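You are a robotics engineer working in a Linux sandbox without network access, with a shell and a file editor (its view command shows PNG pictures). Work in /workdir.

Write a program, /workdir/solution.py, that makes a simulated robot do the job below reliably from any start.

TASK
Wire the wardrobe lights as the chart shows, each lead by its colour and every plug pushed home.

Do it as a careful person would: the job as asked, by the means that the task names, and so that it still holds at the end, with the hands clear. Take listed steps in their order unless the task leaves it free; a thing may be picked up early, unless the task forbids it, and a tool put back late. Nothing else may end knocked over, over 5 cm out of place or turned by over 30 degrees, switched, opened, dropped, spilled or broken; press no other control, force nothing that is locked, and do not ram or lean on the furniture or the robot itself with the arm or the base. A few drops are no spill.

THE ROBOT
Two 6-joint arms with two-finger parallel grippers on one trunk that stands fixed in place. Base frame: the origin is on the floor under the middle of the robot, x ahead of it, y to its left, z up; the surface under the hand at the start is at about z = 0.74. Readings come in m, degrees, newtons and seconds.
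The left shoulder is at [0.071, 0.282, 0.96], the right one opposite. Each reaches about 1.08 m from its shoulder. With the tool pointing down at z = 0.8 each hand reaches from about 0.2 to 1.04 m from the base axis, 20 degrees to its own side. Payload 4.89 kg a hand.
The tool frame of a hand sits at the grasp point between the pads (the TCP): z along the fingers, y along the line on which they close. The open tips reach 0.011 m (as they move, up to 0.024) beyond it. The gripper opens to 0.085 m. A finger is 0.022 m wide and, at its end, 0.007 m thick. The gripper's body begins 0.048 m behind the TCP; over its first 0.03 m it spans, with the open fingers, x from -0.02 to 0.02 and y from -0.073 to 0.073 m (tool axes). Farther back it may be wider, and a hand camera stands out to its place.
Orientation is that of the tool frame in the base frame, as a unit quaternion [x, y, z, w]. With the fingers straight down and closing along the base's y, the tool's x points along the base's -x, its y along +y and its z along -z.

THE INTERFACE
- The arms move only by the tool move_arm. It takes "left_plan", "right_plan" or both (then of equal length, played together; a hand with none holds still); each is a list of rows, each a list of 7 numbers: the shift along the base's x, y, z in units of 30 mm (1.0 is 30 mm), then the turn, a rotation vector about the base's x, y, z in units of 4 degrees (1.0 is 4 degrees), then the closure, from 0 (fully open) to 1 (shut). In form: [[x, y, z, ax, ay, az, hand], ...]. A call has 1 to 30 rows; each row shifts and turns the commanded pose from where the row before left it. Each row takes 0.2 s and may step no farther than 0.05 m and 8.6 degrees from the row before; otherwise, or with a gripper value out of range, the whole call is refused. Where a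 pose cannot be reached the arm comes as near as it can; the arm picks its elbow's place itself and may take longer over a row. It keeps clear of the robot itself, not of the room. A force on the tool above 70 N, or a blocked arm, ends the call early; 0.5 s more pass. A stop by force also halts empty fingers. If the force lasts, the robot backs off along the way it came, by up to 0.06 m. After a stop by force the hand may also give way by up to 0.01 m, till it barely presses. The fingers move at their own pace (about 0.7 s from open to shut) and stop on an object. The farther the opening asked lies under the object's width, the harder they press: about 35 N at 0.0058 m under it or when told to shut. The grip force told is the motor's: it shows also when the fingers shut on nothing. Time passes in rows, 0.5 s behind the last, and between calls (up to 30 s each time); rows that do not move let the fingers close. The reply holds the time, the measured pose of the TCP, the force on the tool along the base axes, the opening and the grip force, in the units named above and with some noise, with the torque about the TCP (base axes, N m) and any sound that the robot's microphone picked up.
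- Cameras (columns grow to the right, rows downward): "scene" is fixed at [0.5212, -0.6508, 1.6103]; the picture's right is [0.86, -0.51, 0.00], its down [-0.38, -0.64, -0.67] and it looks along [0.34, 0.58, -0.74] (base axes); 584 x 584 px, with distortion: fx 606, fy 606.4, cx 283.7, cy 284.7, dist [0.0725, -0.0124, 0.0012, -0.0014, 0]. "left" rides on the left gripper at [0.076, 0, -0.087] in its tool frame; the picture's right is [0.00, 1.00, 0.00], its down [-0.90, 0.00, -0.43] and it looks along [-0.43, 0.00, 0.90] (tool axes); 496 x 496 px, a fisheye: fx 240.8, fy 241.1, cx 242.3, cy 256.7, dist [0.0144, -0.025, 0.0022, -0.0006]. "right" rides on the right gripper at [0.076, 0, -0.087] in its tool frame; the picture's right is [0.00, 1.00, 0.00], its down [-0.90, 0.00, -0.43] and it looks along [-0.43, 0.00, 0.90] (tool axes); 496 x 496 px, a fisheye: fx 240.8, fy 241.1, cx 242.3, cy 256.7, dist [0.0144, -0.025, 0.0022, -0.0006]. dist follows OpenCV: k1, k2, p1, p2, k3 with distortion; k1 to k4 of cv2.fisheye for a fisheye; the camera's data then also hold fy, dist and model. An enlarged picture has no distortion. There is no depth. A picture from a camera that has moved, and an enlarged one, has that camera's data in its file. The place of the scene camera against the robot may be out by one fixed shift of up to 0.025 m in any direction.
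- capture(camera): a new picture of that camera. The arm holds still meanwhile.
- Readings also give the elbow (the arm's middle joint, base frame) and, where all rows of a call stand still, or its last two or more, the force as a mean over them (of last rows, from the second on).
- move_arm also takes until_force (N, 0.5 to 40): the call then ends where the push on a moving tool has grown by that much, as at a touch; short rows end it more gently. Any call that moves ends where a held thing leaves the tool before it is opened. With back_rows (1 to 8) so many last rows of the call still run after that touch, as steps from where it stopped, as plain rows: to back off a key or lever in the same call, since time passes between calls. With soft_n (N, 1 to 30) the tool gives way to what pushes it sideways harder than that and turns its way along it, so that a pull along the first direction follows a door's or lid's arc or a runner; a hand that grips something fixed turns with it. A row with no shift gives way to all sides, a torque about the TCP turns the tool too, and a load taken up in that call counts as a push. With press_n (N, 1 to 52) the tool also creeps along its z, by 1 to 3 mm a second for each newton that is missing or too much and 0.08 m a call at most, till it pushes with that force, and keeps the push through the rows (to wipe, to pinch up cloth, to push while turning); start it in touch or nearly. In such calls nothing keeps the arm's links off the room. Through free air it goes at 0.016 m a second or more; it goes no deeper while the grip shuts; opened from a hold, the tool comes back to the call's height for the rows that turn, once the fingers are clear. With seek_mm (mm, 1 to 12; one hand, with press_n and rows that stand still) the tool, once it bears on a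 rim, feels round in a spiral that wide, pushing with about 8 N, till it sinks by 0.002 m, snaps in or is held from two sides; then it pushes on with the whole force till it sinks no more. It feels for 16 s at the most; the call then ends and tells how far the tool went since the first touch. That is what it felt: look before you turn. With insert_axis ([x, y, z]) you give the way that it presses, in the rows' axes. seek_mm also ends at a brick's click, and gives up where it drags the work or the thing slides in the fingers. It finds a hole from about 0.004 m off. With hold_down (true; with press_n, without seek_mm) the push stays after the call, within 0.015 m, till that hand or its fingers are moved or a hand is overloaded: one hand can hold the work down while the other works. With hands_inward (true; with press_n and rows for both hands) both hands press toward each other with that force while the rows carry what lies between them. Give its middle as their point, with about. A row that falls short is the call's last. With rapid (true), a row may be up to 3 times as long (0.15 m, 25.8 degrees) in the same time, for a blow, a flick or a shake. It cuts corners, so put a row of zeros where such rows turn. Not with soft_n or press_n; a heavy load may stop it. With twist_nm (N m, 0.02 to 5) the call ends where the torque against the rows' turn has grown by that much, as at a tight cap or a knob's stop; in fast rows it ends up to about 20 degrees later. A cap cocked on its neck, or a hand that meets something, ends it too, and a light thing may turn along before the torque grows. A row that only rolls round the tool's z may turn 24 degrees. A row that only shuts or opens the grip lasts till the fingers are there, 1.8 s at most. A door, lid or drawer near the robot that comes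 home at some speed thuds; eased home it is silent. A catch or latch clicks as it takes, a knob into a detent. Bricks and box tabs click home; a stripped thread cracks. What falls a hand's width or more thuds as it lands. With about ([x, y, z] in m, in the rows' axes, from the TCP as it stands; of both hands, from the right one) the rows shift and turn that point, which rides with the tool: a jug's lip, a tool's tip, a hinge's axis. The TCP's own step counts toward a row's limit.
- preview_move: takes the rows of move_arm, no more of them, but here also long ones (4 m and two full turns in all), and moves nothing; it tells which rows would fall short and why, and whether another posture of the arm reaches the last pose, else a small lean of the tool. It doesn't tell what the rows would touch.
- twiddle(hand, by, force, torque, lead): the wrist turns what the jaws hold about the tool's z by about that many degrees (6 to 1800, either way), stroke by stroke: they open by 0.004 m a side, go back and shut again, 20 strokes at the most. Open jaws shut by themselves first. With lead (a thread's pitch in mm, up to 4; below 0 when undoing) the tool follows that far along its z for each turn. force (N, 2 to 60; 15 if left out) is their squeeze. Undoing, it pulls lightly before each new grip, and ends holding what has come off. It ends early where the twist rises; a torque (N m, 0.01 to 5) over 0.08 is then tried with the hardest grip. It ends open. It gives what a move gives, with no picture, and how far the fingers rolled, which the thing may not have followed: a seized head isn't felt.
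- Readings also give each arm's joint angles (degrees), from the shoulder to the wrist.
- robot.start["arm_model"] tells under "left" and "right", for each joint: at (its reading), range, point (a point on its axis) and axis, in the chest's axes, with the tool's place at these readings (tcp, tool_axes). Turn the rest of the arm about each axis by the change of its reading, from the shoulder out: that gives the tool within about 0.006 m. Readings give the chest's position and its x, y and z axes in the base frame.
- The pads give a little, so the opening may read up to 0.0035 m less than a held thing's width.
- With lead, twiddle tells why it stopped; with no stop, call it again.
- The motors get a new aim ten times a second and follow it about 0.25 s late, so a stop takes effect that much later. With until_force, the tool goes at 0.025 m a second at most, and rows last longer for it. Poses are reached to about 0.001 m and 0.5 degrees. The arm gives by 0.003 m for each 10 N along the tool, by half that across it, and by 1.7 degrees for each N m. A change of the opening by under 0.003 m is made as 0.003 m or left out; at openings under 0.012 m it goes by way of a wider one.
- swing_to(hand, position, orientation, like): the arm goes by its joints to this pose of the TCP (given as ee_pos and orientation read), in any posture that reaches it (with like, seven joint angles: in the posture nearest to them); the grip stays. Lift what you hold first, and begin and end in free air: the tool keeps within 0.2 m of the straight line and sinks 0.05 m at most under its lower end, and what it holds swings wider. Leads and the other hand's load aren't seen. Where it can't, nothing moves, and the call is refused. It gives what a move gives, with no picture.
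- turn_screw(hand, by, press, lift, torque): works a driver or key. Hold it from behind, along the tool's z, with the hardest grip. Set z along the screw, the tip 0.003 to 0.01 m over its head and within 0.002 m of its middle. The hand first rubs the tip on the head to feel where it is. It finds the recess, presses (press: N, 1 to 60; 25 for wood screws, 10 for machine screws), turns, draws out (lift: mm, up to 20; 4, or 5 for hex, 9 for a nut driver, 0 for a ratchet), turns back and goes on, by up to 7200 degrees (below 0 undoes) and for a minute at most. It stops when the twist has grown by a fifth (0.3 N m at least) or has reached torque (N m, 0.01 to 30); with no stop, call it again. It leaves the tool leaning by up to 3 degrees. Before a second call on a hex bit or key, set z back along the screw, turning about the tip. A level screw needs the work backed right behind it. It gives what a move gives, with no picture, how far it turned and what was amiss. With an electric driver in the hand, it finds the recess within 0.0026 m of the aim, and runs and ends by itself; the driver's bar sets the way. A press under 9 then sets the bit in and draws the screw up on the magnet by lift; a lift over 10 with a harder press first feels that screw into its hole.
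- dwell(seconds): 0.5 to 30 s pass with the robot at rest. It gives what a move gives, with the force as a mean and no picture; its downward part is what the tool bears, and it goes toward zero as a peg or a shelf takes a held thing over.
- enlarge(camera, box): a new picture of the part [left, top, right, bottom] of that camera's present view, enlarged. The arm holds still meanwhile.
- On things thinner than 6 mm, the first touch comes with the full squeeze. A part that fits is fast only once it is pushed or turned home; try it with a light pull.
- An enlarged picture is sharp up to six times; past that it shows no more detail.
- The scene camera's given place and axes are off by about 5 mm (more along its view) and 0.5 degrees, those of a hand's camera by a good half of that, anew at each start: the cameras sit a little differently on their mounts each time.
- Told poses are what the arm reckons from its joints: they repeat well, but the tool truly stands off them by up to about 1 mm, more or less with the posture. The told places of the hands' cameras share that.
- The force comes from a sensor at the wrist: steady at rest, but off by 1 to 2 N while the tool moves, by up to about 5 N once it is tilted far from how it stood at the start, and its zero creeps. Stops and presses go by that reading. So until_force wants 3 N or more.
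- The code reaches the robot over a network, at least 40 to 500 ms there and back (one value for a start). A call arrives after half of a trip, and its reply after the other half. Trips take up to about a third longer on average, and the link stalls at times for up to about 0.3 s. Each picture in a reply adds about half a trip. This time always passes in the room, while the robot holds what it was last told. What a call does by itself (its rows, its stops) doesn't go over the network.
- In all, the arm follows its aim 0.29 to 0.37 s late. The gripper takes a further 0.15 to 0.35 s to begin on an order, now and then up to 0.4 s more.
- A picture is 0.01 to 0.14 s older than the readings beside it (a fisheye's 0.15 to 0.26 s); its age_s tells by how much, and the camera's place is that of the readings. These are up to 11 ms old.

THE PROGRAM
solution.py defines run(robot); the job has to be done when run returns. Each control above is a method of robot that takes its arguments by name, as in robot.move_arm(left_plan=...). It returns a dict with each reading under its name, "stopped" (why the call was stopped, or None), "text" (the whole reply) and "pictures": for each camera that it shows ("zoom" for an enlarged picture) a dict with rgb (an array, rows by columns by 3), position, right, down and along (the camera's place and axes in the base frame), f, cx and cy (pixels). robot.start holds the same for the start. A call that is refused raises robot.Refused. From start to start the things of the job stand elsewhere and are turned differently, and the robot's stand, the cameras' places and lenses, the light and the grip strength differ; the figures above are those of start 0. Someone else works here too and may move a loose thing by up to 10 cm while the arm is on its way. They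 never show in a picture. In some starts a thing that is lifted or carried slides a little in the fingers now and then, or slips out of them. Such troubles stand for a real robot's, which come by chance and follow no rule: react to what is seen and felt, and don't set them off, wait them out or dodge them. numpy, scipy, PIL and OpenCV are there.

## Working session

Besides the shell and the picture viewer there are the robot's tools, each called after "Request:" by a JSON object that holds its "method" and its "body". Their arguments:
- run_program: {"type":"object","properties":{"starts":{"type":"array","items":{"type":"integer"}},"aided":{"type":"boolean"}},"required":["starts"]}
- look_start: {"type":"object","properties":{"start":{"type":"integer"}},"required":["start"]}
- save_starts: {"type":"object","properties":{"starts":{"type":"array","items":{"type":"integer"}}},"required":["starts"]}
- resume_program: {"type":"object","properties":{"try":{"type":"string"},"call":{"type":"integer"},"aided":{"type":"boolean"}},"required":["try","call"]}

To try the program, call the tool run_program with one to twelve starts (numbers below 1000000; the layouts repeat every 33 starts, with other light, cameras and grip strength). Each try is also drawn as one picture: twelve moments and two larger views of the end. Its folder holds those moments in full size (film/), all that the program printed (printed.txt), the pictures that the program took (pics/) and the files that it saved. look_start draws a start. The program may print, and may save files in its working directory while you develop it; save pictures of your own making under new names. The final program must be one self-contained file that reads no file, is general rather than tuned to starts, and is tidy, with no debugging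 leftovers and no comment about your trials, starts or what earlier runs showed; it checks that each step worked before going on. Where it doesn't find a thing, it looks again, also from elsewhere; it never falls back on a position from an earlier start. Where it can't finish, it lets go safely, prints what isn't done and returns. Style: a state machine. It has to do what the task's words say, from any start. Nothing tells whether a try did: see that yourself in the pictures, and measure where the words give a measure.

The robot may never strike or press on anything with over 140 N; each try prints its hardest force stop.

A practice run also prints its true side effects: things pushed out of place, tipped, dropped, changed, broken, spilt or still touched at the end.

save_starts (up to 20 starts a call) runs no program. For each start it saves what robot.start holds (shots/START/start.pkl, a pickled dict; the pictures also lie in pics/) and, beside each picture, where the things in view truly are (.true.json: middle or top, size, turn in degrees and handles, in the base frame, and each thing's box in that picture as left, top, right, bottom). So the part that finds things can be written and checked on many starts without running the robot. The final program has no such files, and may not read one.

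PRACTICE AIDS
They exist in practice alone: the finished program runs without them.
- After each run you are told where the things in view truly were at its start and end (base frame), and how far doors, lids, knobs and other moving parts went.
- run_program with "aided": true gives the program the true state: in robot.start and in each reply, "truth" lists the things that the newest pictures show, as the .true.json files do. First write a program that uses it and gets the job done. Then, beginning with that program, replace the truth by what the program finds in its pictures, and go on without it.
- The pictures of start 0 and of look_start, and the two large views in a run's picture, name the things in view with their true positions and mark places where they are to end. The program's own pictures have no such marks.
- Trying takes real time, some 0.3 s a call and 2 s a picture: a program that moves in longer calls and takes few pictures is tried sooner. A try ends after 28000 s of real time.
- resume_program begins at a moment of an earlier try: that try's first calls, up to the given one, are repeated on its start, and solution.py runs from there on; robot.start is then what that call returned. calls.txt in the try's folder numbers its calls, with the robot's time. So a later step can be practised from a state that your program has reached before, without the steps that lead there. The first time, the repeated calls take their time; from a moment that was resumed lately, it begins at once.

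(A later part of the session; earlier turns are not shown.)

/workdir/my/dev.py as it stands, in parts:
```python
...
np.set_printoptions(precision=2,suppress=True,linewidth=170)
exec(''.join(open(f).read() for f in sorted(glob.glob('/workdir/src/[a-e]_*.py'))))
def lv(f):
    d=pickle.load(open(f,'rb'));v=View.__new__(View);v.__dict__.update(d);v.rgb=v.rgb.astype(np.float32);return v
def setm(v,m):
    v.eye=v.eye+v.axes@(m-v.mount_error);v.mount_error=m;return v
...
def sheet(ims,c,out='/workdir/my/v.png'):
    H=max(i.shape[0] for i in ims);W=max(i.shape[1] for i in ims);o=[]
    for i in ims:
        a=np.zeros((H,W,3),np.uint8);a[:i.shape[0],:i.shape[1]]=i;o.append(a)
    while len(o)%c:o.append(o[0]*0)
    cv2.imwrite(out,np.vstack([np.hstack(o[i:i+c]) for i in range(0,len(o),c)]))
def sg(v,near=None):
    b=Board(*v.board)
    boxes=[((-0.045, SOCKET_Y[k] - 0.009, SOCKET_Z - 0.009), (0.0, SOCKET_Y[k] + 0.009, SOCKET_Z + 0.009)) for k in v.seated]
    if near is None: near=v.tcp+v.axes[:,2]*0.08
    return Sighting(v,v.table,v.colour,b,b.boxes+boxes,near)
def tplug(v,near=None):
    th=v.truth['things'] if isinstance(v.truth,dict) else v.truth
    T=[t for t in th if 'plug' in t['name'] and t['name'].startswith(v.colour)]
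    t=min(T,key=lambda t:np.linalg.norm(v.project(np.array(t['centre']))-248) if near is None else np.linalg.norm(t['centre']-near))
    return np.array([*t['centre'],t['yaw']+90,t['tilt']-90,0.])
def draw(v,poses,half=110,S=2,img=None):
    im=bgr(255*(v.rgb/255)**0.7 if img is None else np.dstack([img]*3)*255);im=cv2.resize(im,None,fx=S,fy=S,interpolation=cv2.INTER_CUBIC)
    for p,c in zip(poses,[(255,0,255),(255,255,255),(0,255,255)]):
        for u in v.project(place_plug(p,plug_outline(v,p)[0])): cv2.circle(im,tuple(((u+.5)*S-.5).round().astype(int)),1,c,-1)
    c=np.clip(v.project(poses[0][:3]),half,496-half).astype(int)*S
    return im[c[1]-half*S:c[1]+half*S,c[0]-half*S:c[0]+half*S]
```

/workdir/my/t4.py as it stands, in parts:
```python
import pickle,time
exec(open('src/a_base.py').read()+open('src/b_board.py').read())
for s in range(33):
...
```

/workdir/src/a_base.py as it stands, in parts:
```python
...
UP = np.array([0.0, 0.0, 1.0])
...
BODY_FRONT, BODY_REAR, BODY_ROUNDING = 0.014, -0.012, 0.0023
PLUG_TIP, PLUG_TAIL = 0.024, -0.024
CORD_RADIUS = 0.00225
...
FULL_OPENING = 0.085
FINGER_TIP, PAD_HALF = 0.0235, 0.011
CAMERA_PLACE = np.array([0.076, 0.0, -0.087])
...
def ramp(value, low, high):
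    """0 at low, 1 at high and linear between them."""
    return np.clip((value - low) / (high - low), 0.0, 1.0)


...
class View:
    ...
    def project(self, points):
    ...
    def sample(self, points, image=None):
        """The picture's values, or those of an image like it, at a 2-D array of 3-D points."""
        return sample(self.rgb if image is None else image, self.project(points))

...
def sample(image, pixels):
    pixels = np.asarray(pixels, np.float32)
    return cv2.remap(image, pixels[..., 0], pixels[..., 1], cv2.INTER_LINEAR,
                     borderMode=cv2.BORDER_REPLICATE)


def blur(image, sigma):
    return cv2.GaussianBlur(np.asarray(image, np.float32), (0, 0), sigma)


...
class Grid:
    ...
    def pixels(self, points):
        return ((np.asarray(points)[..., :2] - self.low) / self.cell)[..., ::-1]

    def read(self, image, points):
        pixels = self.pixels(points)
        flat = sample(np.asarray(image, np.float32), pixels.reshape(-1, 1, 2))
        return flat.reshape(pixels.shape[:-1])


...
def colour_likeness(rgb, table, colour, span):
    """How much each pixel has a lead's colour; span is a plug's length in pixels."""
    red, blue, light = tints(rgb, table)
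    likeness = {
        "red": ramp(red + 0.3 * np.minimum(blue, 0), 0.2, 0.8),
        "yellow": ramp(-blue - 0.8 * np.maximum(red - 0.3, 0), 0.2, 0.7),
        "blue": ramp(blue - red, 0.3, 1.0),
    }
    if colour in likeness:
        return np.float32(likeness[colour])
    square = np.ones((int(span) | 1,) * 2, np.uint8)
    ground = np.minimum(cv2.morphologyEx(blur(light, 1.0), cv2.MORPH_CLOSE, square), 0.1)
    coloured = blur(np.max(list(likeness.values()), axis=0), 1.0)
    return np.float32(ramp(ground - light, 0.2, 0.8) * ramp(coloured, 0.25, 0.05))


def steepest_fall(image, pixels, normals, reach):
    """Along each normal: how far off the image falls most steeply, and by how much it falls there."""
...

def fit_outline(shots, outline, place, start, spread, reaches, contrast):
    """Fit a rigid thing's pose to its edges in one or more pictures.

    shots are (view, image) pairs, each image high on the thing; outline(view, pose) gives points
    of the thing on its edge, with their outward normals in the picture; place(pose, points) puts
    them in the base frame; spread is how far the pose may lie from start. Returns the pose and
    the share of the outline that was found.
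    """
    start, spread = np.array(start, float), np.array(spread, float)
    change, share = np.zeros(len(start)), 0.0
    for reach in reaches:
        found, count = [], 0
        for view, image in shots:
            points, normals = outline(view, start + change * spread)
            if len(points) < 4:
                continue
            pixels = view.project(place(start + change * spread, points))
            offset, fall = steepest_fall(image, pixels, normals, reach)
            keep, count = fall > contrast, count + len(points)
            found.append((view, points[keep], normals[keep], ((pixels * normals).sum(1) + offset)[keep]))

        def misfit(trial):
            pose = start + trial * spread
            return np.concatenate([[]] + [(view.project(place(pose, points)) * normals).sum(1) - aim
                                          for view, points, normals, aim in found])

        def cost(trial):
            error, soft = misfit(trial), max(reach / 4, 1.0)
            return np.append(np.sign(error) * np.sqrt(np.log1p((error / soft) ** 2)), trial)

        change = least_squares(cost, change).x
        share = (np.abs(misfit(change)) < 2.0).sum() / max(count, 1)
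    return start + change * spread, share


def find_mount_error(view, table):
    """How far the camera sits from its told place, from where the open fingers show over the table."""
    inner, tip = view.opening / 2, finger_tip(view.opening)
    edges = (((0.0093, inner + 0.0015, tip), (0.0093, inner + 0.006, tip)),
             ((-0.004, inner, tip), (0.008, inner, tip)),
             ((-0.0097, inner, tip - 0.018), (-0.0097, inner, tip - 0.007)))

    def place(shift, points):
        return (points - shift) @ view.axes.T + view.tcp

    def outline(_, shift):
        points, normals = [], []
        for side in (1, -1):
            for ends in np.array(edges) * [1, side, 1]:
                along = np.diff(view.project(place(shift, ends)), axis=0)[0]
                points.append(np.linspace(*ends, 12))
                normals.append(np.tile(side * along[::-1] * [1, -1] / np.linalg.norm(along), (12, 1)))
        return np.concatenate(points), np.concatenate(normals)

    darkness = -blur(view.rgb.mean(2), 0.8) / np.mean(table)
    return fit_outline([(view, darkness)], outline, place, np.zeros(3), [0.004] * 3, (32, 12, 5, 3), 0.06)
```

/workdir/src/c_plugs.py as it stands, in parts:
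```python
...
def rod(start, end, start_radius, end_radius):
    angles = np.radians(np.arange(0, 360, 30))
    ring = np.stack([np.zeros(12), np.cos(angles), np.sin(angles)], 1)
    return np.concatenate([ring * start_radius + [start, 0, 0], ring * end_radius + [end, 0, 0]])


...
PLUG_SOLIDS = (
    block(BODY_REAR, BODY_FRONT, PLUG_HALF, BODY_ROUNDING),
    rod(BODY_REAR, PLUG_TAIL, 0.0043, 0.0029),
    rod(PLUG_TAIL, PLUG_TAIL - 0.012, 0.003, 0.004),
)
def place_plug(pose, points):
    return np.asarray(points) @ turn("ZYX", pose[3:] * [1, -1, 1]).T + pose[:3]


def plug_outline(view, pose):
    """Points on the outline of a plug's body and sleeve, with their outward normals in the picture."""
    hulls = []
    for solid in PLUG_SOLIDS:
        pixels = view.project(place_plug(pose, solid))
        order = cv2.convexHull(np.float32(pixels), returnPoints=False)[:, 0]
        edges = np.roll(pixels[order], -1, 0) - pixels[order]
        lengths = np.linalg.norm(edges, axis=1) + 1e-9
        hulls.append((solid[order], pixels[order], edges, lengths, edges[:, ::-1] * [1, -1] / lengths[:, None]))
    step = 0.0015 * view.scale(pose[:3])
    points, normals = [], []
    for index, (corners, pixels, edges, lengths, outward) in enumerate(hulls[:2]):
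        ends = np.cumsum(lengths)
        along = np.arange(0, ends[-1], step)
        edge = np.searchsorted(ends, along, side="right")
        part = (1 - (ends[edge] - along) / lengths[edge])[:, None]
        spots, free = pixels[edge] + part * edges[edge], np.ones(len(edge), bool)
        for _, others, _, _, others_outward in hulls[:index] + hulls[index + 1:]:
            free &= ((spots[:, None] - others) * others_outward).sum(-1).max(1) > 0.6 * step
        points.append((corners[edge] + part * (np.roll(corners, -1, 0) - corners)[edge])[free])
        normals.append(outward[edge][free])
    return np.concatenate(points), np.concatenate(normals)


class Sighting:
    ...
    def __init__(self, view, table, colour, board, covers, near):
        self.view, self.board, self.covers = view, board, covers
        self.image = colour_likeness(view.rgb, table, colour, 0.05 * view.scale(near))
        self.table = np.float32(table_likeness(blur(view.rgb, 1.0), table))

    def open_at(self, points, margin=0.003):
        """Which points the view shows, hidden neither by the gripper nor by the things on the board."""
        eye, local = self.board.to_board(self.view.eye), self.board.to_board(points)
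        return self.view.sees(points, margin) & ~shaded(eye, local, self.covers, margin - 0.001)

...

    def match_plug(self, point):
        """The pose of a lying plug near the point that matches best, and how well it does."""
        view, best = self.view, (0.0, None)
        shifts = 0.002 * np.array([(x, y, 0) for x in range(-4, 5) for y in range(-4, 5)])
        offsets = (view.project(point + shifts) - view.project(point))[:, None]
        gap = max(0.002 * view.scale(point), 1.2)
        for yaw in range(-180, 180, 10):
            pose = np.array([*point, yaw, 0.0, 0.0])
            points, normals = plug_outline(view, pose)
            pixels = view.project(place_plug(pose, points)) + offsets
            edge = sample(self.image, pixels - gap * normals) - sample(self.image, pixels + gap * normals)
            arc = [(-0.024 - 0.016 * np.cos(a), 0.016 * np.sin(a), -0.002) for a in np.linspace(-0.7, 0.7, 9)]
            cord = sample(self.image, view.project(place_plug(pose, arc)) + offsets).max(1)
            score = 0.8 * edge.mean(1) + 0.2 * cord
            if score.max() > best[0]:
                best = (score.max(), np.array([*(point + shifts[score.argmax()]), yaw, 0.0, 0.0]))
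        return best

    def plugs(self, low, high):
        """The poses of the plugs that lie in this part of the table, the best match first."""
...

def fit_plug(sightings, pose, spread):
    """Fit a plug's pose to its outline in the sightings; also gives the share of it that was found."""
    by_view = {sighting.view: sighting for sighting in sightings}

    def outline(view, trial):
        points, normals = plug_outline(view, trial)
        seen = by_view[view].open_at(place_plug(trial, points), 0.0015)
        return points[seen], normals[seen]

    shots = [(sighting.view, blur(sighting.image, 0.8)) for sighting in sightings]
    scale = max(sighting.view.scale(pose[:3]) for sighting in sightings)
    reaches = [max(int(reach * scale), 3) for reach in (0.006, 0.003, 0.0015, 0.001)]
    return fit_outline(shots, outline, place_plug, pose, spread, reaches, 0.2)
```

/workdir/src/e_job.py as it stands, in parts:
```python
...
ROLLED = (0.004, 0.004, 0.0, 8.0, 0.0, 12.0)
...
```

```bash
cd /workdir; cat > my/t15.py <<'E'
exec(open('/workdir/my/dev.py').read())
from multiprocessing import Pool
def pairs(pat):
    out=[]
    for f in sorted(glob.glob(pat+'/v*_grasp.pkl')):
        n=int(f.split('/')[-1][1:4]);g=glob.glob(f.rsplit('/',1)[0]+f'/v{n-1:03d}_inspect.pkl')
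        if g: out.append((g[0],f))
    return out
def resting(pitch,roll):
    pose=np.array([0,0,0,0,pitch,roll],float)
    return -place_plug(pose,np.vstack([PLUG_SOLIDS[0],PLUG_SOLIDS[1],[[PLUG_TIP,0,-0.00275]]]))[:,2].min()
def one(pr):
    a,b=map(lv,pr)
    if not b.truth: return None
    if int(pr[0][5:8])<10:
        for v in(a,b): setm(v,v.mount_error+[-0.0012,0,0.0005])
    t=tplug(b,b.tcp-0.06*UP);sa=sg(a,t[:3]);sb=sg(b,t[:3]);z0=0.74
    pl=sa.plugs(t[:3]-0.12,t[:3]+0.12)
    if not pl: return None
    g=min(pl,key=lambda p:np.linalg.norm(p[:3]-t[:3]));g,_=fit_plug([sa],g,ROLLED)
    res=[];t0=time.time()
    for pitch in (0,-15,-30,15):
        s=g.copy();ray=g[:3]-a.eye;s[4]=pitch;s[:3]+=ray/ray[2]*(z0+resting(pitch,g[5])-g[2])
        p,sh=fit_plug([sa,sb],s,(0.004,0.004,0.002,8,4,12))
        p2,sh2=fit_plug([sb],p,(0.001,0.001,0.001,1,3,3))
        p3,sh3=fit_plug([sa],p2,(0.001,0.001,0.0,1,0,3))
        res.append(((sh2+sh3)/2,p2,p))
    sh,p,q=max(res,key=lambda r:r[0]-0.002*abs(r[1][4]))
    return f"{pr[1][5:-10]:18s} {b.colour:6s} true {t[4]:4.0f} est {p[4]:5.1f} ({q[4]:.0f}) roll {p[5]:4.0f} err {np.round((p[:3]-t[:3])*1000,1)} over {(p[2]-z0-resting(p[4],p[5]))*1000:.1f} | "+' '.join(f'{r[0]:.2f}/{r[1][4]:.0f}' for r in res),abs(p[4]-t[4]),t[4],sh,abs(q[4]-t[4]),p[2]-t[2],q[2]-t[2]
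if __name__=='__main__':
    R=[r for r in Pool(os.cpu_count()).map(one,sum([pairs(p) for p in sys.argv[1:]],[])) if r]
    for r in R:
        if r[1]>4 or r[4]>5 or r[3]<0.6: print(r[0])
    for k in(1,4): print(len(R),np.percentile([r[k] for r in R],[50,90,100]))
    for k in(5,6): print(len(R),np.percentile([r[k]*1000 for r in R],[0,10,50,90,100]))
E
time python3 my/t15.py 'runs/009_*' 'runs/008_*'
```

```text
009_start16/v012   black  true    0 est  -2.2 (-7) roll   -1 err [0.3 0.5 1. ] over 0.1 | 0.89/3 0.91/-2 0.84/-18 0.88/12
009_start16/v022   yellow true    0 est  -1.2 (-6) roll    1 err [ 0.3 -0.  -0.2] over -1.0 | 0.99/3 1.00/-1 0.86/-16 0.99/4
009_start16/v041   red    true   25 est  13.8 (7) roll   22 err [ 2.1  2.1 -0.2] over 3.9 | 0.90/20 0.90/14 0.69/-6 0.92/27
009_start16/v047   red    true   24 est  10.9 (5) roll  -26 err [-1.4  0.6  2.4] over 6.8 | 0.77/17 0.78/11 0.59/-11 0.78/25
009_start16/v080   blue   true    0 est   4.6 (6) roll    0 err [ 1.6 -0.8 -2.2] over -3.5 | 0.99/3 0.98/-3 0.81/-21 0.99/5
009_start20/v029   black  true    0 est   4.1 (4) roll    0 err [-1.6  0.8 -0.4] over -1.7 | 0.77/4 0.77/-8 0.72/-28 0.74/15
009_start20/v033   black  true   -2 est  -2.7 (-8) roll   -1 err [-0.6  0.8 -0.4] over -0.5 | 0.83/2 0.88/-3 0.77/-21 0.79/13
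009_start20/v038   yellow true    0 est  -0.1 (-5) roll   -0 err [ 0.4 -0.6 -1. ] over -1.5 | 0.99/2 0.99/-0 0.88/-18 0.99/4
009_start20/v043   yellow true    0 est  -1.2 (-8) roll    1 err [ 0.4 -0.3 -0.9] over -1.7 | 0.94/6 0.97/-1 0.86/-22 0.93/9
009_start20/v060   red    true   -1 est  -2.1 (-7) roll    1 err [-0.1  0.7 -0.3] over -0.3 | 0.93/2 0.93/-2 0.86/-19 0.92/5
009_start20/v069   red    true    0 est   5.3 (7) roll    0 err [ 0.5  1.6 -1.3] over -2.6 | 0.98/3 0.98/-3 0.84/-26 0.99/5
009_start20/v073   red    true    0 est   5.0 (5) roll    1 err [ 0.5 -0.2 -1.1] over -2.5 | 0.98/3 0.97/-0 0.91/-15 0.99/5
009_start20/v080   red    true    0 est   5.0 (6) roll    0 err [-0.2  1.5 -1.2] over -2.5 | 0.98/2 0.98/-2 0.84/-21 0.99/5
009_start20/v091   red    true    0 est   4.9 (6) roll    0 err [-0.3  2.4 -1.4] over -2.7 | 0.99/2 0.98/-4 0.93/-23 1.00/5
009_start20/v107   blue   true    0 est   5.9 (7) roll    0 err [ 2.2 -1.3 -3.2] over -4.7 | 0.98/3 0.96/-4 0.94/-23 0.98/6
009_start24/v017   yellow true    0 est   4.2 (3) roll   -0 err [ 1.1 -0.6 -1.2] over -2.4 | 0.99/4 0.97/0 0.87/-17 0.99/6
009_start24/v027   black  true    0 est   4.4 (3) roll   -0 err [ 0.3  1.4 -1.3] over -2.6 | 0.95/4 0.91/-3 0.80/-26 0.94/9
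009_start24/v032   red    true    0 est   9.8 (9) roll   34 err [-1.4 -2.5  5.1] over 1.4 | 0.58/10 0.48/-0 0.53/-25 0.55/16
009_start24/v067   blue   true    0 est   4.5 (5) roll    0 err [ 2.2 -0.5 -1.6] over -2.8 | 0.99/4 0.99/-1 0.84/-19 1.00/5
009_start3/v031    yellow true    0 est   6.2 (7) roll   -0 err [ 1.4 -0.3 -2. ] over -3.5 | 0.99/4 0.97/1 0.87/-17 0.99/6
009_start3/v051    red    true    0 est  -1.0 (-6) roll   -0 err [-0.8  1.6 -0.9] over -0.6 | 0.98/2 0.99/-1 0.81/-27 0.94/9
009_start6/v062    blue   true    7 est   1.9 (-2) roll   -0 err [-1.1  0.3  0.3] over 1.5 | 0.97/6 0.98/2 0.80/-17 0.99/9
009_start8/v036    yellow true    1 est   5.7 (7) roll    0 err [-0.5  2.2 -3.2] over -3.7 | 0.99/3 0.97/-2 0.83/-25 1.00/6
009_start8/v056    black  true    0 est   4.0 (4) roll   -0 err [ 1.8 -0.7 -1.1] over -2.2 | 0.90/4 0.87/-3 0.79/-25 0.83/12
009_start8/v061    black  true    0 est  -1.4 (-5) roll    0 err [ 0.7 -0.2  0.9] over 0.1 | 0.94/2 0.97/-1 0.83/-18 0.95/3
009_start8/v082    blue   true    0 est  -6.0 (-9) roll  -18 err [-1.3  0.5  0.9] over 1.1 | 0.81/-2 0.82/-6 0.76/-16 0.80/14
009_start8/v116    blue   true  -33 est -46.8 (-43) roll   -9 err [ 1.1  1.4 -3.7] over -9.0 | 0.64/-2 0.66/-13 0.90/-47 0.64/16
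009_start8/v123    blue   true  -33 est -39.3 (-37) roll   -8 err [-0.1  1.3 -4.1] over -7.4 | 0.69/1 0.66/-14 0.86/-39 0.66/15
008_start0/v012    yellow true    0 est   4.3 (5) roll   -0 err [ 1.2 -0.2 -1.8] over -3.0 | 0.99/3 0.99/0 0.86/-17 1.00/4
008_start0/v017    yellow true    0 est  -2.4 (-7) roll   -1 err [-0.6 -1.2 -0.2] over -1.3 | 0.98/3 0.99/-2 0.82/-23 0.98/4
008_start0/v022    black  true    0 est   4.2 (4) roll    1 err [ 1.6 -0.6 -2.2] over -3.4 | 0.92/4 0.90/-4 0.80/-26 0.92/8
008_start0/v027    black  true    0 est   6.5 (9) roll  -16 err [ 0.1 -0.2 -1.6] over -2.1 | 0.83/3 0.82/-3 0.70/-23 0.86/7
008_start0/v036    black  true    0 est   6.9 (8) roll    0 err [ 0.9  0.4 -2.3] over -3.9 | 0.95/3 0.94/-8 0.85/-23 0.98/7
96 [ 2.09  5.57 13.75]
96 [ 3.31  7.43 19.02]
96 [-4.11 -2.2  -1.01  0.34  5.06]
96 [-4.23 -1.26  0.01  1.65  4.23]
real	0m22.307s
user	0m42.153s
sys	0m0.734s
```

```bash
cd /workdir; python3 - <<'E'
import re
def sub(f,a,b):
    s=open(f).read();assert s.count(a)==1,(f,a,s.count(a));open(f,'w').write(s.replace(a,b))
sub('src/a_base.py','FINGER_TIP, PAD_HALF = 0.0235, 0.011','FINGER_TIP, PAD_HALF = 0.024, 0.011')
sub('src/a_base.py','''    edges = (((0.0093, inner + 0.0015, tip), (0.0093, inner + 0.006, tip)),
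             ((-0.004, inner, tip), (0.008, inner, tip)),
             ((-0.0097, inner, tip - 0.018), (-0.0097, inner, tip - 0.007)))''','''    edges = (((0.0081, inner + 0.0015, tip), (0.0081, inner + 0.006, tip)),
             ((-0.005, inner, tip), (0.007, inner, tip)),
             ((-0.0109, inner, tip - 0.018), (-0.0109, inner, tip - 0.007)))''')
sub('src/c_plugs.py','''def plug_outline(view, pose):''','''def resting_height(pose):
    """How high a plug's middle is over the table when it rests on it at this pitch and roll."""
    barrel = rod(BODY_FRONT, PLUG_TIP, 0.0027, 0.002)
    return pose[2] - place_plug(pose, np.concatenate([barrel, *PLUG_SOLIDS[:2]]))[:, 2].min()


def plug_outline(view, pose):''')
s=open('src/c_plugs.py').read();s=s[:s.index('def fit_plug')]+'''def fit_plug(sightings, pose, spread, resting=False):
    """Fit a plug's pose to its outline in the sightings; also gives the share of it that was found.

    A resting plug rises as it tilts, so that its lowest point keeps its height.
    """
    by_view = {sighting.view: sighting for sighting in sightings}

    def lifted(trial):
        rise = resting_height(trial) - resting_height(pose) if resting else 0.0
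        return trial + [0, 0, rise, 0, 0, 0]

    def place(trial, points):
        return place_plug(lifted(trial), points)

    def outline(view, trial):
        points, normals = plug_outline(view, lifted(trial))
        seen = by_view[view].open_at(place(trial, points), 0.0015)
        return points[seen], normals[seen]

    shots = [(sighting.view, blur(sighting.image, 0.8)) for sighting in sightings]
    scale = max(sighting.view.scale(pose[:3]) for sighting in sightings)
    reaches = [max(int(reach * scale), 3) for reach in (0.006, 0.003, 0.0015, 0.001)]
    fitted, share = fit_outline(shots, outline, place, pose, spread, reaches, 0.2)
    return lifted(fitted), share


def settle_plug(above, close, guess):
    """A loose plug's pose from a view from above and a close one, and the share of it found in that.

    The plug lies flat on the table unless a pose that its cord or another one props matches better.
    """
    best = (-1.0, guess, 0.0)
    for pitch, prop in ((0, 0.0), (0, 2 * CORD_RADIUS), (-14, 0.0), (-28, 0.0), (10, 0.0), (22, 0.0)):
        start, ray = np.array([*guess[:4], pitch, guess[5]]), guess[:3] - above.view.eye
        start[:3] += ray / ray[2] * (above.board.origin[2] + prop + resting_height(start) - guess[2])
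        tilting = 6.0 if pitch or prop else 0.0
        plug, _ = fit_plug([above, close], start, (0.004, 0.004, 0.0002 * tilting, 8, tilting, 12), True)
        shares = [fit_plug([sighting], plug, (0.0007, 0.0007, 0, 1, 0, 0))[1] for sighting in (above, close)]
        score = np.mean(shares) - 0.01 * tilting
        if score > best[0]:
            best = (score, plug, shares[1])
    return best[1:]


'''
open('src/c_plugs.py','w').write(s)
E
cat > my/t15.py <<'E'
exec(open('/workdir/my/dev.py').read())
from multiprocessing import Pool
def pairs(pat):
    out=[]
    for f in sorted(glob.glob(pat+'/v*_grasp.pkl')):
        n=int(f.split('/')[-1][1:4]);g=glob.glob(f.rsplit('/',1)[0]+f'/v{n-1:03d}_inspect.pkl')
        if g: out.append((g[0],f))
    return out
def one(pr):
    a,b=map(lv,pr)
    if not b.truth: return None
    if int(pr[0][5:8])<10:
        for v in(a,b): setm(v,v.mount_error+[-0.0012,0,0.0005])
    t=tplug(b,b.tcp-0.06*UP);sa=sg(a,t[:3]);sb=sg(b,t[:3]);z0=0.74
    pl=sa.plugs(t[:3]-0.12,t[:3]+0.12)
    if not pl: return None
    g=min(pl,key=lambda p:np.linalg.norm(p[:3]-t[:3]));g,_=fit_plug([sa],g,(0.004, 0.004, 0.0, 8.0, 0.0, 12.0),True)
    t0=time.time();p,sh=settle_plug(sa,sb,g)
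    return f"{pr[1][5:-10]:18s} {b.colour:6s} true {t[4]:4.0f} est {p[4]:5.1f} roll {p[5]:4.0f} err {np.round((p[:3]-t[:3])*1000,1)} over {(p[2]-z0-resting_height(p))*1000:.1f} {sh:.2f} {time.time()-t0:.1f}s",abs(p[4]-t[4]),t[4],sh,np.linalg.norm(p[:2]-t[:2])*1000,p[2]-t[2]
if __name__=='__main__':
    R=[r for r in Pool(os.cpu_count()).map(one,sum([pairs(p) for p in sys.argv[1:]],[])) if r]
    for r in R:
        if r[1]>3 or r[4]>2.5 or r[3]<0.6 or abs(r[5])>0.002: print(r[0])
    for k in(1,4,3): print(len(R),np.percentile([r[k] for r in R],[0,10,50,90,100]))
    for k in(5,): print(len(R),np.percentile([r[k]*1000 for r in R],[0,10,50,90,100]))
E
time python3 my/t15.py 'runs/009_*' 'runs/008_*'
```

```text
009_start16/v047   red    true   24 est   0.0 roll  -48 err [-0.7  0.6 -5.9] over -0.1 0.60 1.0s
009_start16/v056   red    true   -9 est   0.0 roll  -23 err [ 2.7  1.5 -3.3] over -0.1 0.88 0.7s
009_start20/v029   black  true    0 est   0.0 roll  -23 err [ 0.3 -0.6  0.9] over -0.9 0.45 1.1s
009_start24/v032   red    true    0 est   0.0 roll   31 err [ 0.3 -2.3  2.4] over 0.3 0.37 1.7s
009_start3/v017    black  true    0 est   4.4 roll    1 err [-0.6  1.5 -0.2] over -1.5 0.85 1.8s
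009_start6/v062    blue   true    7 est   0.0 roll   -1 err [-1.3  0.  -1.2] over 0.2 0.92 1.0s
009_start8/v048    yellow true    0 est   4.9 roll    0 err [-1.1  1.6 -1.2] over -2.5 0.96 1.2s
009_start8/v070    blue   true    5 est   0.0 roll    1 err [-1.   0.6 -0.7] over 0.7 0.80 1.2s
009_start8/v105    blue   true  -31 est -28.0 roll   -1 err [-1.4  0.6  0.1] over 0.1 0.57 1.1s
009_start8/v112    blue   true  -31 est -33.4 roll   -2 err [-1.4  0.6  1.6] over -0.3 0.59 1.1s
009_start8/v123    blue   true  -33 est -37.1 roll   -2 err [-0.5  1.3  1.6] over -0.5 0.48 1.2s
009_start8/v126    blue   true  -33 est -35.5 roll   -3 err [-0.9  1.5  1.3] over -0.3 0.57 1.2s
96 [ 0.    0.    0.    2.74 24.  ]
96 [0.07 0.37 0.91 1.69 3.07]
96 [0.37 0.68 0.96 1.   1.  ]
96 [-5.9  -1.2   0.    1.24  2.36]
real	0m59.647s
user	1m52.900s
sys	0m0.840s
```

```bash
cd /workdir; sed -i 's/(0.004, 0.004, 0.0002 \* tilting, 8, tilting, 12)/(0.004, 0.004, 0.0, 8.0, tilting, 12.0)/' src/c_plugs.py; cat > my/t16.py <<'E'
exec(open('/workdir/my/dev.py').read())
ims=[];ims2=[];ims3=[]
for a in sys.argv[1:]:
    r,n=a.split(':');b=lv(glob.glob(f'runs/{r}/v{int(n):03d}_*')[0]);a=lv(glob.glob(f'runs/{r}/v{int(n)-1:03d}_*')[0])
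    if int(r[:3])<10:
        for v in(a,b): setm(v,v.mount_error+[-0.0012,0,0.0005])
    t=tplug(b,b.tcp-0.06*UP) if b.truth else np.r_[b.tcp-0.06*UP,0,0,0];sa=sg(a,t[:3]);sb=sg(b,t[:3])
    g=min(sa.plugs(t[:3]-0.12,t[:3]+0.12),key=lambda p:np.linalg.norm(p[:3]-t[:3]));g,_=fit_plug([sa],g,(0.004, 0.004, 0.0, 8.0, 0.0, 12.0),True)
    p,sh=settle_plug(sa,sb,g);print(p,sh,t)
    ims.append(draw(b,[p],120,1));ims2.append(draw(b,[p],120,1,sb.image));ims3.append(draw(a,[p],60,2))
sheet(ims+ims2+ims3,len(ims))
E
python3 my/t16.py 009_start16:47 009_start16:41 009_start16:56 009_start20:29 009_start24:32 009_start8:123
```

```text
[  0.79   0.13   0.75  -0.14   0.   -47.74] 0.6 [  0.79   0.13   0.75 157.    24.     0.  ]
[ 0.98  0.16  0.75 30.16 30.24 17.13] 0.8813559322033898 [ 0.98  0.16  0.75 44.   25.    0.  ]
[  0.79   0.14   0.75  16.98   0.   -23.35] 0.88 [  0.79   0.14   0.75 201.    -9.     0.  ]
[  0.69   0.22   0.76 106.54 -37.74   4.  ] 0.6071428571428571 [  0.69   0.23   0.75 104.     0.     0.  ]
[ 1.03  0.29  0.75 33.59  0.   31.23] 0.3695652173913043 [ 1.03  0.29  0.75 41.    0.    0.  ]
[  0.72  -0.2    0.75  -0.85 -29.83  -4.65] 0.5454545454545454 [  0.72  -0.2    0.75 106.   -33.     0.  ]
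```

View /workdir/my/v.png

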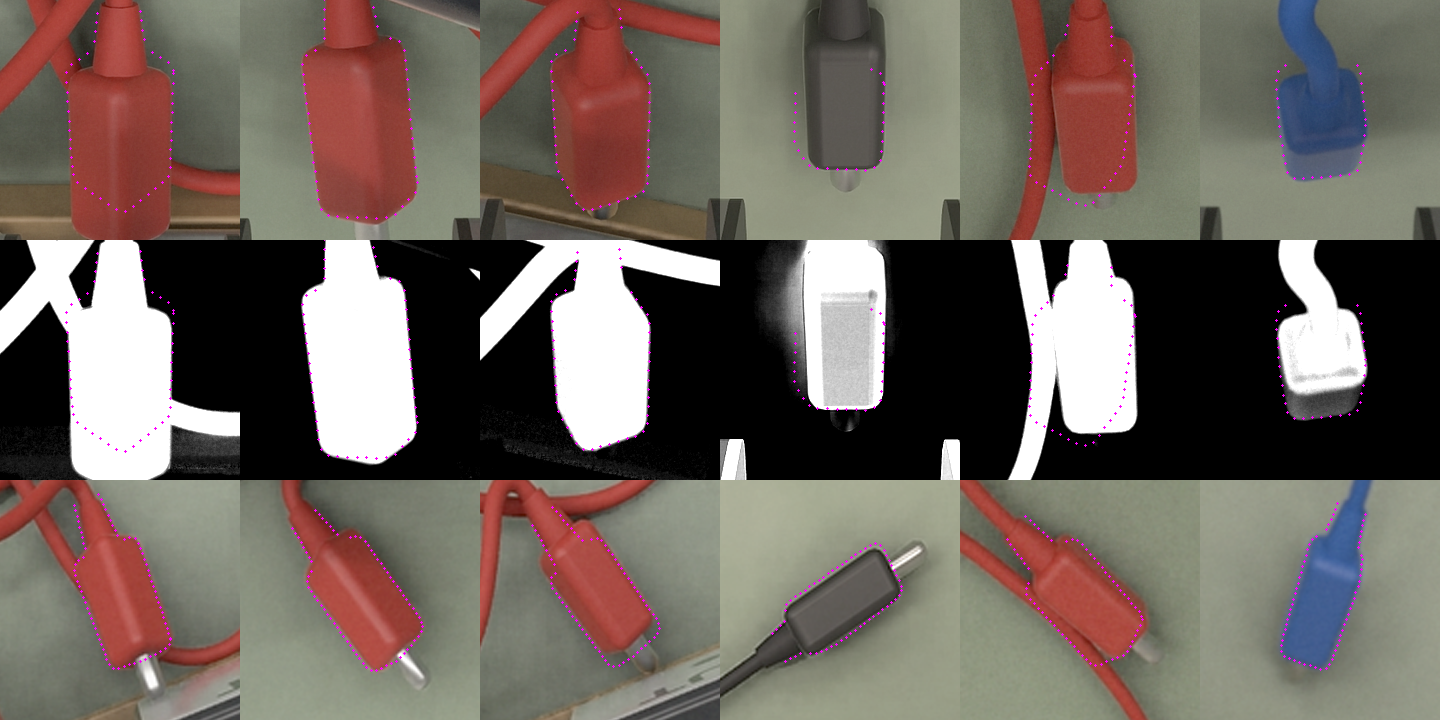

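```bash
cd /workdir; cat > my/ed.py <<'E'
def sub(f,a,b):
    f='/workdir/src/'+{'a':'a_base.py','b':'b_board.py','c':'c_plugs.py','d':'d_arm.py','e':'e_job.py','l':'../my/devlog.py'}[f]
    s=open(f).read();assert s.count(a)==1,(f,a,s.count(a));open(f,'w').write(s.replace(a,b))
def between(f,a,b,new):
    f='/workdir/src/'+{'a':'a_base.py','b':'b_board.py','c':'c_plugs.py','d':'d_arm.py','e':'e_job.py','l':'../my/devlog.py'}[f]
    s=open(f).read();assert s.count(a)==1,(f,a,s.count(a));i=s.index(a);j=s.index(b,i+1) if b else len(s);open(f,'w').write(s[:i]+new+s[j:])
E
python3 - <<'E'
exec(open('my/ed.py').read())
sub('a','''    return np.float32(ramp(ground - light, 0.2, 0.8) * ramp(coloured, 0.25, 0.05))''','''    return np.float32(1.6 * ramp(ground - light, 0.2, 1.16) * ramp(coloured, 0.25, 0.05))''')
sub('a','''"""How much each pixel has a lead's colour; span is a plug's length in pixels."""''','''"""How much each pixel has a lead's colour, 1 or more if fully; span is a plug's length in pixels."""''')
sub('c','''        self.image = colour_likeness(view.rgb, table, colour, 0.05 * view.scale(near))
''','''        self.shades = colour_likeness(view.rgb, table, colour, 0.05 * view.scale(near))
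        self.image = np.minimum(self.shades, 1.0)
''')
sub('c','blur(sighting.image, 0.8)) for','blur(sighting.shades, 0.8)) for')
between('c','    best = (-1.0, guess, 0.0)','        tilting =','''    best = (-1.0, guess, 0.0)
    for pitch, roll, prop in ((0, 0, 0), (0, guess[5], 0), (0, 0, 1), (-14, 0, 0), (-28, 0, 0),
                              (10, guess[5], 0), (22, guess[5], 0)):
        start, ray = np.array([*guess[:4], pitch, roll]), guess[:3] - above.view.eye
        height = above.board.origin[2] + 2 * CORD_RADIUS * prop + resting_height(start)
        start[:3] += ray / ray[2] * (height - guess[2])
''')
E
time python3 my/t15.py 'runs/009_*' 'runs/008_*'
```

```text
009_start16/v041   red    true   25 est  30.2 roll   17 err [-0.2  1.1  0.4] over -0.1 0.88 1.1s
009_start16/v047   red    true   24 est   0.0 roll   40 err [-0.8  0.6 -5.9] over -0.1 0.60 1.3s
009_start16/v056   red    true   -9 est   0.0 roll  -23 err [ 2.7  1.5 -3.3] over -0.1 0.88 1.0s
009_start6/v062    blue   true    7 est   0.0 roll   -1 err [-1.3  0.  -1.2] over 0.2 0.92 1.2s
009_start8/v070    blue   true    5 est   0.0 roll    1 err [-1.   0.6 -0.7] over 0.7 0.80 1.4s
009_start8/v078    blue   true    0 est   0.0 roll    0 err [-1.2 -0.6  1.3] over 0.7 0.57 1.5s
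009_start8/v094    blue   true  -23 est   0.0 roll    0 err [-1.2  0.3 -3.8] over 0.7 0.65 1.4s
009_start8/v101    blue   true  -25 est -20.6 roll   -0 err [-1.2  0.2 -0.9] over 0.7 0.76 1.5s
009_start8/v105    blue   true  -31 est -24.8 roll   -1 err [-1.6  0.6 -0.4] over 0.7 0.59 1.2s
009_start8/v112    blue   true  -31 est   0.0 roll   -2 err [-1.1  0.7 -5.6] over 0.7 0.46 1.2s
009_start8/v116    blue   true  -33 est -27.9 roll   -3 err [-1.   1.5 -0.3] over 0.7 0.49 1.3s
009_start8/v123    blue   true  -33 est -29.8 roll   -5 err [-0.9  1.4  0.4] over 0.7 0.55 1.5s
009_start8/v126    blue   true  -33 est -27.7 roll   -3 err [-1.2  1.5 -0.3] over 0.7 0.49 1.3s
96 [ 0.   0.   0.   4.7 31. ]
96 [0.13 0.36 0.94 1.76 3.07]
96 [0.46 0.69 0.96 1.   1.  ]
96 [-5.92 -1.22  0.05  1.24  1.33]
real	1m9.929s
user	2m11.405s
sys	0m0.989s
```

```bash
cd /workdir; python3 - <<'E'
exec(open('my/ed.py').read())
between('a','    start, spread = np.array(start, float)','        def misfit(trial)','''    start, spread = np.array(start, float), np.array(spread, float)
    change, share = np.zeros(len(start)), 0.0
    for reach in reaches:
        found, weights, total = [], [[]], 1e-9
        for view, image in shots:
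            points, normals = outline(view, start + change * spread)
            if len(points) < 4:
                continue
            pixels = view.project(place(start + change * spread, points))
            offset, fall = steepest_fall(image, pixels, normals, reach)
            keep, weight = fall > contrast, (np.maximum(normals @ normals.T, 0) ** 4).sum(1) ** -0.7
            found.append((view, points[keep], normals[keep], ((pixels * normals).sum(1) + offset)[keep]))
            weights, total = weights + [weight[keep]], total + weight.sum()

''')
sub('a','share = (np.abs(misfit(change)) < 2.0).sum() / max(count, 1)','share = (np.abs(misfit(change)) < 2.0) @ np.concatenate(weights) / total')
sub('a','''the share of the outline that was found.
''','''the share of the outline that was found, in which short sides count nearly as much as long ones.
''')
sub('c','(0.0007, 0.0007, 0, 1, 0, 0)','(0.0007, 0.0007, 0.0007, 1, 0, 0)')
E
time python3 my/t15.py 'runs/009_*' 'runs/008_*'
```

```text
009_start16/v041   red    true   25 est  29.8 roll   17 err [-0.1  1.1  0.3] over -0.1 0.81 1.1s
009_start16/v047   red    true   24 est   0.0 roll   40 err [-0.8  0.6 -5.9] over -0.1 0.46 1.3s
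009_start16/v056   red    true   -9 est   0.0 roll  -23 err [ 2.7  1.5 -3.3] over -0.1 0.89 1.1s
009_start20/v024   black  true    0 est   3.4 roll    0 err [-0.6 -0.1  0.2] over -0.9 0.90 1.1s
009_start20/v073   red    true    0 est   0.0 roll    0 err [-1.3  0.1  4.1] over 3.6 0.98 1.1s
009_start6/v062    blue   true    7 est   0.0 roll   -1 err [-1.3  0.  -1.2] over 0.2 0.89 1.1s
009_start8/v070    blue   true    5 est   0.0 roll    1 err [-1.   0.6 -0.7] over 0.7 0.91 1.4s
009_start8/v094    blue   true  -23 est   0.0 roll    0 err [-1.2  0.3 -3.8] over 0.7 0.66 1.4s
009_start8/v101    blue   true  -25 est -20.6 roll   -0 err [-1.2  0.2 -0.9] over 0.7 0.72 1.5s
009_start8/v105    blue   true  -31 est   0.0 roll   -3 err [-1.1  0.6 -5.6] over 0.7 0.44 1.2s
009_start8/v112    blue   true  -31 est   0.0 roll   -2 err [-1.1  0.7 -5.6] over 0.7 0.46 1.2s
009_start8/v116    blue   true  -33 est -27.9 roll   -3 err [-1.   1.5 -0.3] over 0.7 0.46 1.3s
009_start8/v123    blue   true  -33 est -29.8 roll   -5 err [-0.9  1.4  0.4] over 0.7 0.50 1.4s
009_start8/v126    blue   true  -33 est   0.0 roll   -4 err [-0.7  1.5 -6.5] over 0.7 0.34 1.2s
96 [ 0.    0.    0.    4.59 33.  ]
96 [0.17 0.38 0.94 1.71 3.07]
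96 [0.34 0.73 1.   1.   1.  ]
96 [-6.47 -1.27  0.07  1.24  4.12]
real	1m9.398s
user	2m8.169s
sys	0m1.009s
```

```bash
cd /workdir; cat > my/t18.py <<'E'
exec(open('/workdir/my/dev.py').read())
ims=[];ims2=[]
r,n=sys.argv[1].split(':');b=lv(glob.glob(f'runs/{r}/v{int(n):03d}_*')[0]);a=lv(glob.glob(f'runs/{r}/v{int(n)-1:03d}_*')[0])
for v in(a,b): setm(v,v.mount_error+[-0.0012,0,0.0005])
t=tplug(b,b.tcp-0.06*UP);above=sg(a,t[:3]);close=sg(b,t[:3])
g=min(above.plugs(t[:3]-0.12,t[:3]+0.12),key=lambda p:np.linalg.norm(p[:3]-t[:3]));guess,_=fit_plug([above],g,(0.004, 0.004, 0.0, 8.0, 0.0, 12.0),True)
for pitch, roll, prop in ((0, 0, 0), (-14, 0, 0), (-28, 0, 0)):
        start, ray = np.array([*guess[:4], pitch, roll]), guess[:3] - above.view.eye
        height = above.board.origin[2] + 2 * CORD_RADIUS * prop + resting_height(start)
        start[:3] += ray / ray[2] * (height - guess[2])
        tilting = 6.0 if pitch or prop else 0.0
        plug, _ = fit_plug([above, close], start, (0.004, 0.004, 0.0, 8.0, tilting, 12.0), True)
        R = [fit_plug([sighting], plug, (0.0007, 0.0007, 0.0007, 1, 0, 0)) for sighting in (above, close)]
        print(plug,[r[1] for r in R]);ims.append(draw(b,[R[1][0]],100,2));ims2.append(draw(a,[R[0][0]],50,4))
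sheet(ims+ims2,3)
E
python3 my/t18.py 009_start8:94
```

```text
[ 0.73 -0.14  0.75 49.    0.    0.  ] [np.float64(0.9886098236031584), np.float64(0.6551077756506141)]
[  0.73  -0.14   0.75  48.74 -20.87   0.54] [np.float64(0.9999999998775781), np.float64(0.6558163640583339)]
[  0.73  -0.14   0.75  48.66 -20.71   0.07] [np.float64(0.9999999998776349), np.float64(0.6762575465943573)]
```

View /workdir/my/v.png

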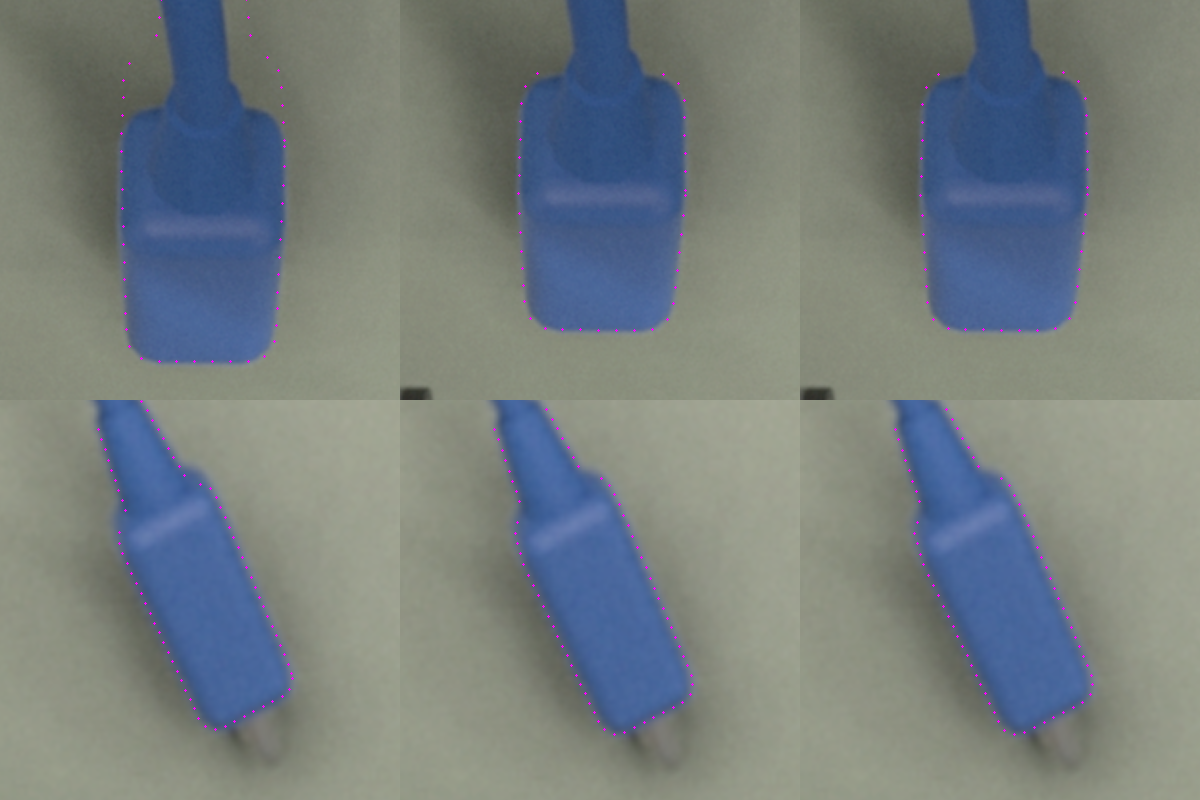

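```bash
cd /workdir; python3 - <<'E'
exec(open('my/ed.py').read())
sub('c','''    def match_plug(self, point):''','''    def agreement(self, pose):
        """How well a plug's outline in this pose parts the lead's colour from the rest; 1 at best."""
        points, normals = plug_outline(self.view, pose)
        points, gap = place_plug(pose, points), max(0.0008 * self.view.scale(pose[:3]), 1.5)
        inside, outside = (sample(blur(self.image, 0.8), (self.view.project(points) + side * gap * normals)[None])[0]
                           for side in (-1, 1))
        weights = side_weights(normals) * self.open_at(points, 0.0015)
        return (ramp(inside, 0.1, 0.4) * ramp(outside / (inside + 1e-6), 0.9, 0.6)) @ weights / (weights.sum() + 1e-9)

    def match_plug(self, point):''')
sub('a','''def fit_outline(''','''def side_weights(normals):
    """Weights for an outline's points by which its short sides count nearly as much as its long ones."""
    return (np.maximum(normals @ normals.T, 0) ** 4).sum(1) ** -0.7


def fit_outline(''')
sub('a','(np.maximum(normals @ normals.T, 0) ** 4).sum(1) ** -0.7\n            found','side_weights(normals)\n            found')
sub('a',', in which short sides count nearly as much as long ones.','.')
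between('c','        shares = [fit_plug','    return best[1:]','''        seen = [sighting.agreement(fit_plug([sighting], plug, (0.0007, 0.0007, 0, 1, 0, 0))[0])
                for sighting in (above, close)]
        score = 0.3 * seen[0] + 0.7 * seen[1] - 0.008 * tilting
        if score > best[0]:
            best = (score, plug, seen[1])
''')
sub('c','step = 0.0015 * view.scale','step = 0.001 * view.scale')
E
time python3 my/t15.py 'runs/009_*' 'runs/008_*'
```

```text
009_start16/v017   black  true    0 est   0.0 roll   -3 err [-0.4  0.2  5.1] over 4.4 0.88 1.3s
009_start16/v041   red    true   25 est  30.2 roll   17 err [-0.2  1.1  0.4] over -0.1 0.97 1.3s
009_start16/v047   red    true   24 est  31.0 roll  -27 err [-1.3  0.5  0.7] over -0.1 0.90 1.3s
009_start16/v056   red    true   -9 est  -9.1 roll  -16 err [-1.1  0.5  2.6] over 4.4 1.00 1.1s
009_start20/v016   black  true    0 est  -0.0 roll    0 err [-0.1 -0.4  3.1] over 3.6 0.69 1.1s
009_start20/v029   black  true    0 est  -0.1 roll   -0 err [-0.1 -3.   4.1] over 3.6 0.89 1.2s
009_start8/v070    blue   true    5 est   0.0 roll    0 err [-1.2  0.5 -0.7] over 0.7 0.97 1.4s
009_start8/v101    blue   true  -25 est -21.5 roll   -2 err [-1.2  0.3 -0.6] over 0.7 0.76 1.5s
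009_start8/v105    blue   true  -31 est -24.7 roll   -1 err [-1.6  0.6 -0.4] over 0.7 0.65 1.3s
009_start8/v112    blue   true  -31 est -32.1 roll   -1 err [-1.8  0.6  2.2] over 0.7 0.90 1.3s
009_start8/v123    blue   true  -33 est -27.5 roll   -5 err [-0.8  1.4 -0.4] over 0.7 0.59 1.4s
009_start8/v126    blue   true  -33 est -29.2 roll   -3 err [-1.2  1.5  0.2] over 0.7 0.58 1.5s
96 [0.   0.   0.   1.99 7.05]
96 [0.15 0.37 0.93 1.75 3.04]
96 [0.58 0.76 1.   1.   1.  ]
96 [-1.42 -0.42  0.22  1.24  5.08]
real	1m14.940s
user	2m19.117s
sys	0m0.941s
```

```bash
cd /workdir; python3 - <<'E'
exec(open('my/ed.py').read())
between('c','        inside, outside = (sample(blur','        weights = side_w','''        pixels, shades = self.view.project(points), blur(self.shades, 0.8)
        inside, outside = sample(shades, [pixels - gap * normals, pixels + gap * normals])
''')
E
time python3 my/t15.py 'runs/009_*' 'runs/008_*' | grep -v blue
```

```text
009_start16/v041   red    true   25 est  30.2 roll   17 err [-0.2  1.1  0.4] over -0.1 0.97 1.3s
009_start16/v047   red    true   24 est  31.0 roll  -27 err [-1.3  0.5  0.7] over -0.1 0.90 1.3s
009_start16/v056   red    true   -9 est  -9.1 roll  -16 err [-1.1  0.5  2.6] over 4.4 1.00 1.1s
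96 [0.   0.   0.   1.99 7.05]
96 [0.15 0.37 0.98 1.79 1.95]
96 [0.58 0.86 1.   1.   1.  ]
96 [-1.42 -0.53  0.16  1.24  2.6 ]
real	1m14.110s
user	2m17.982s
sys	0m0.956s
```

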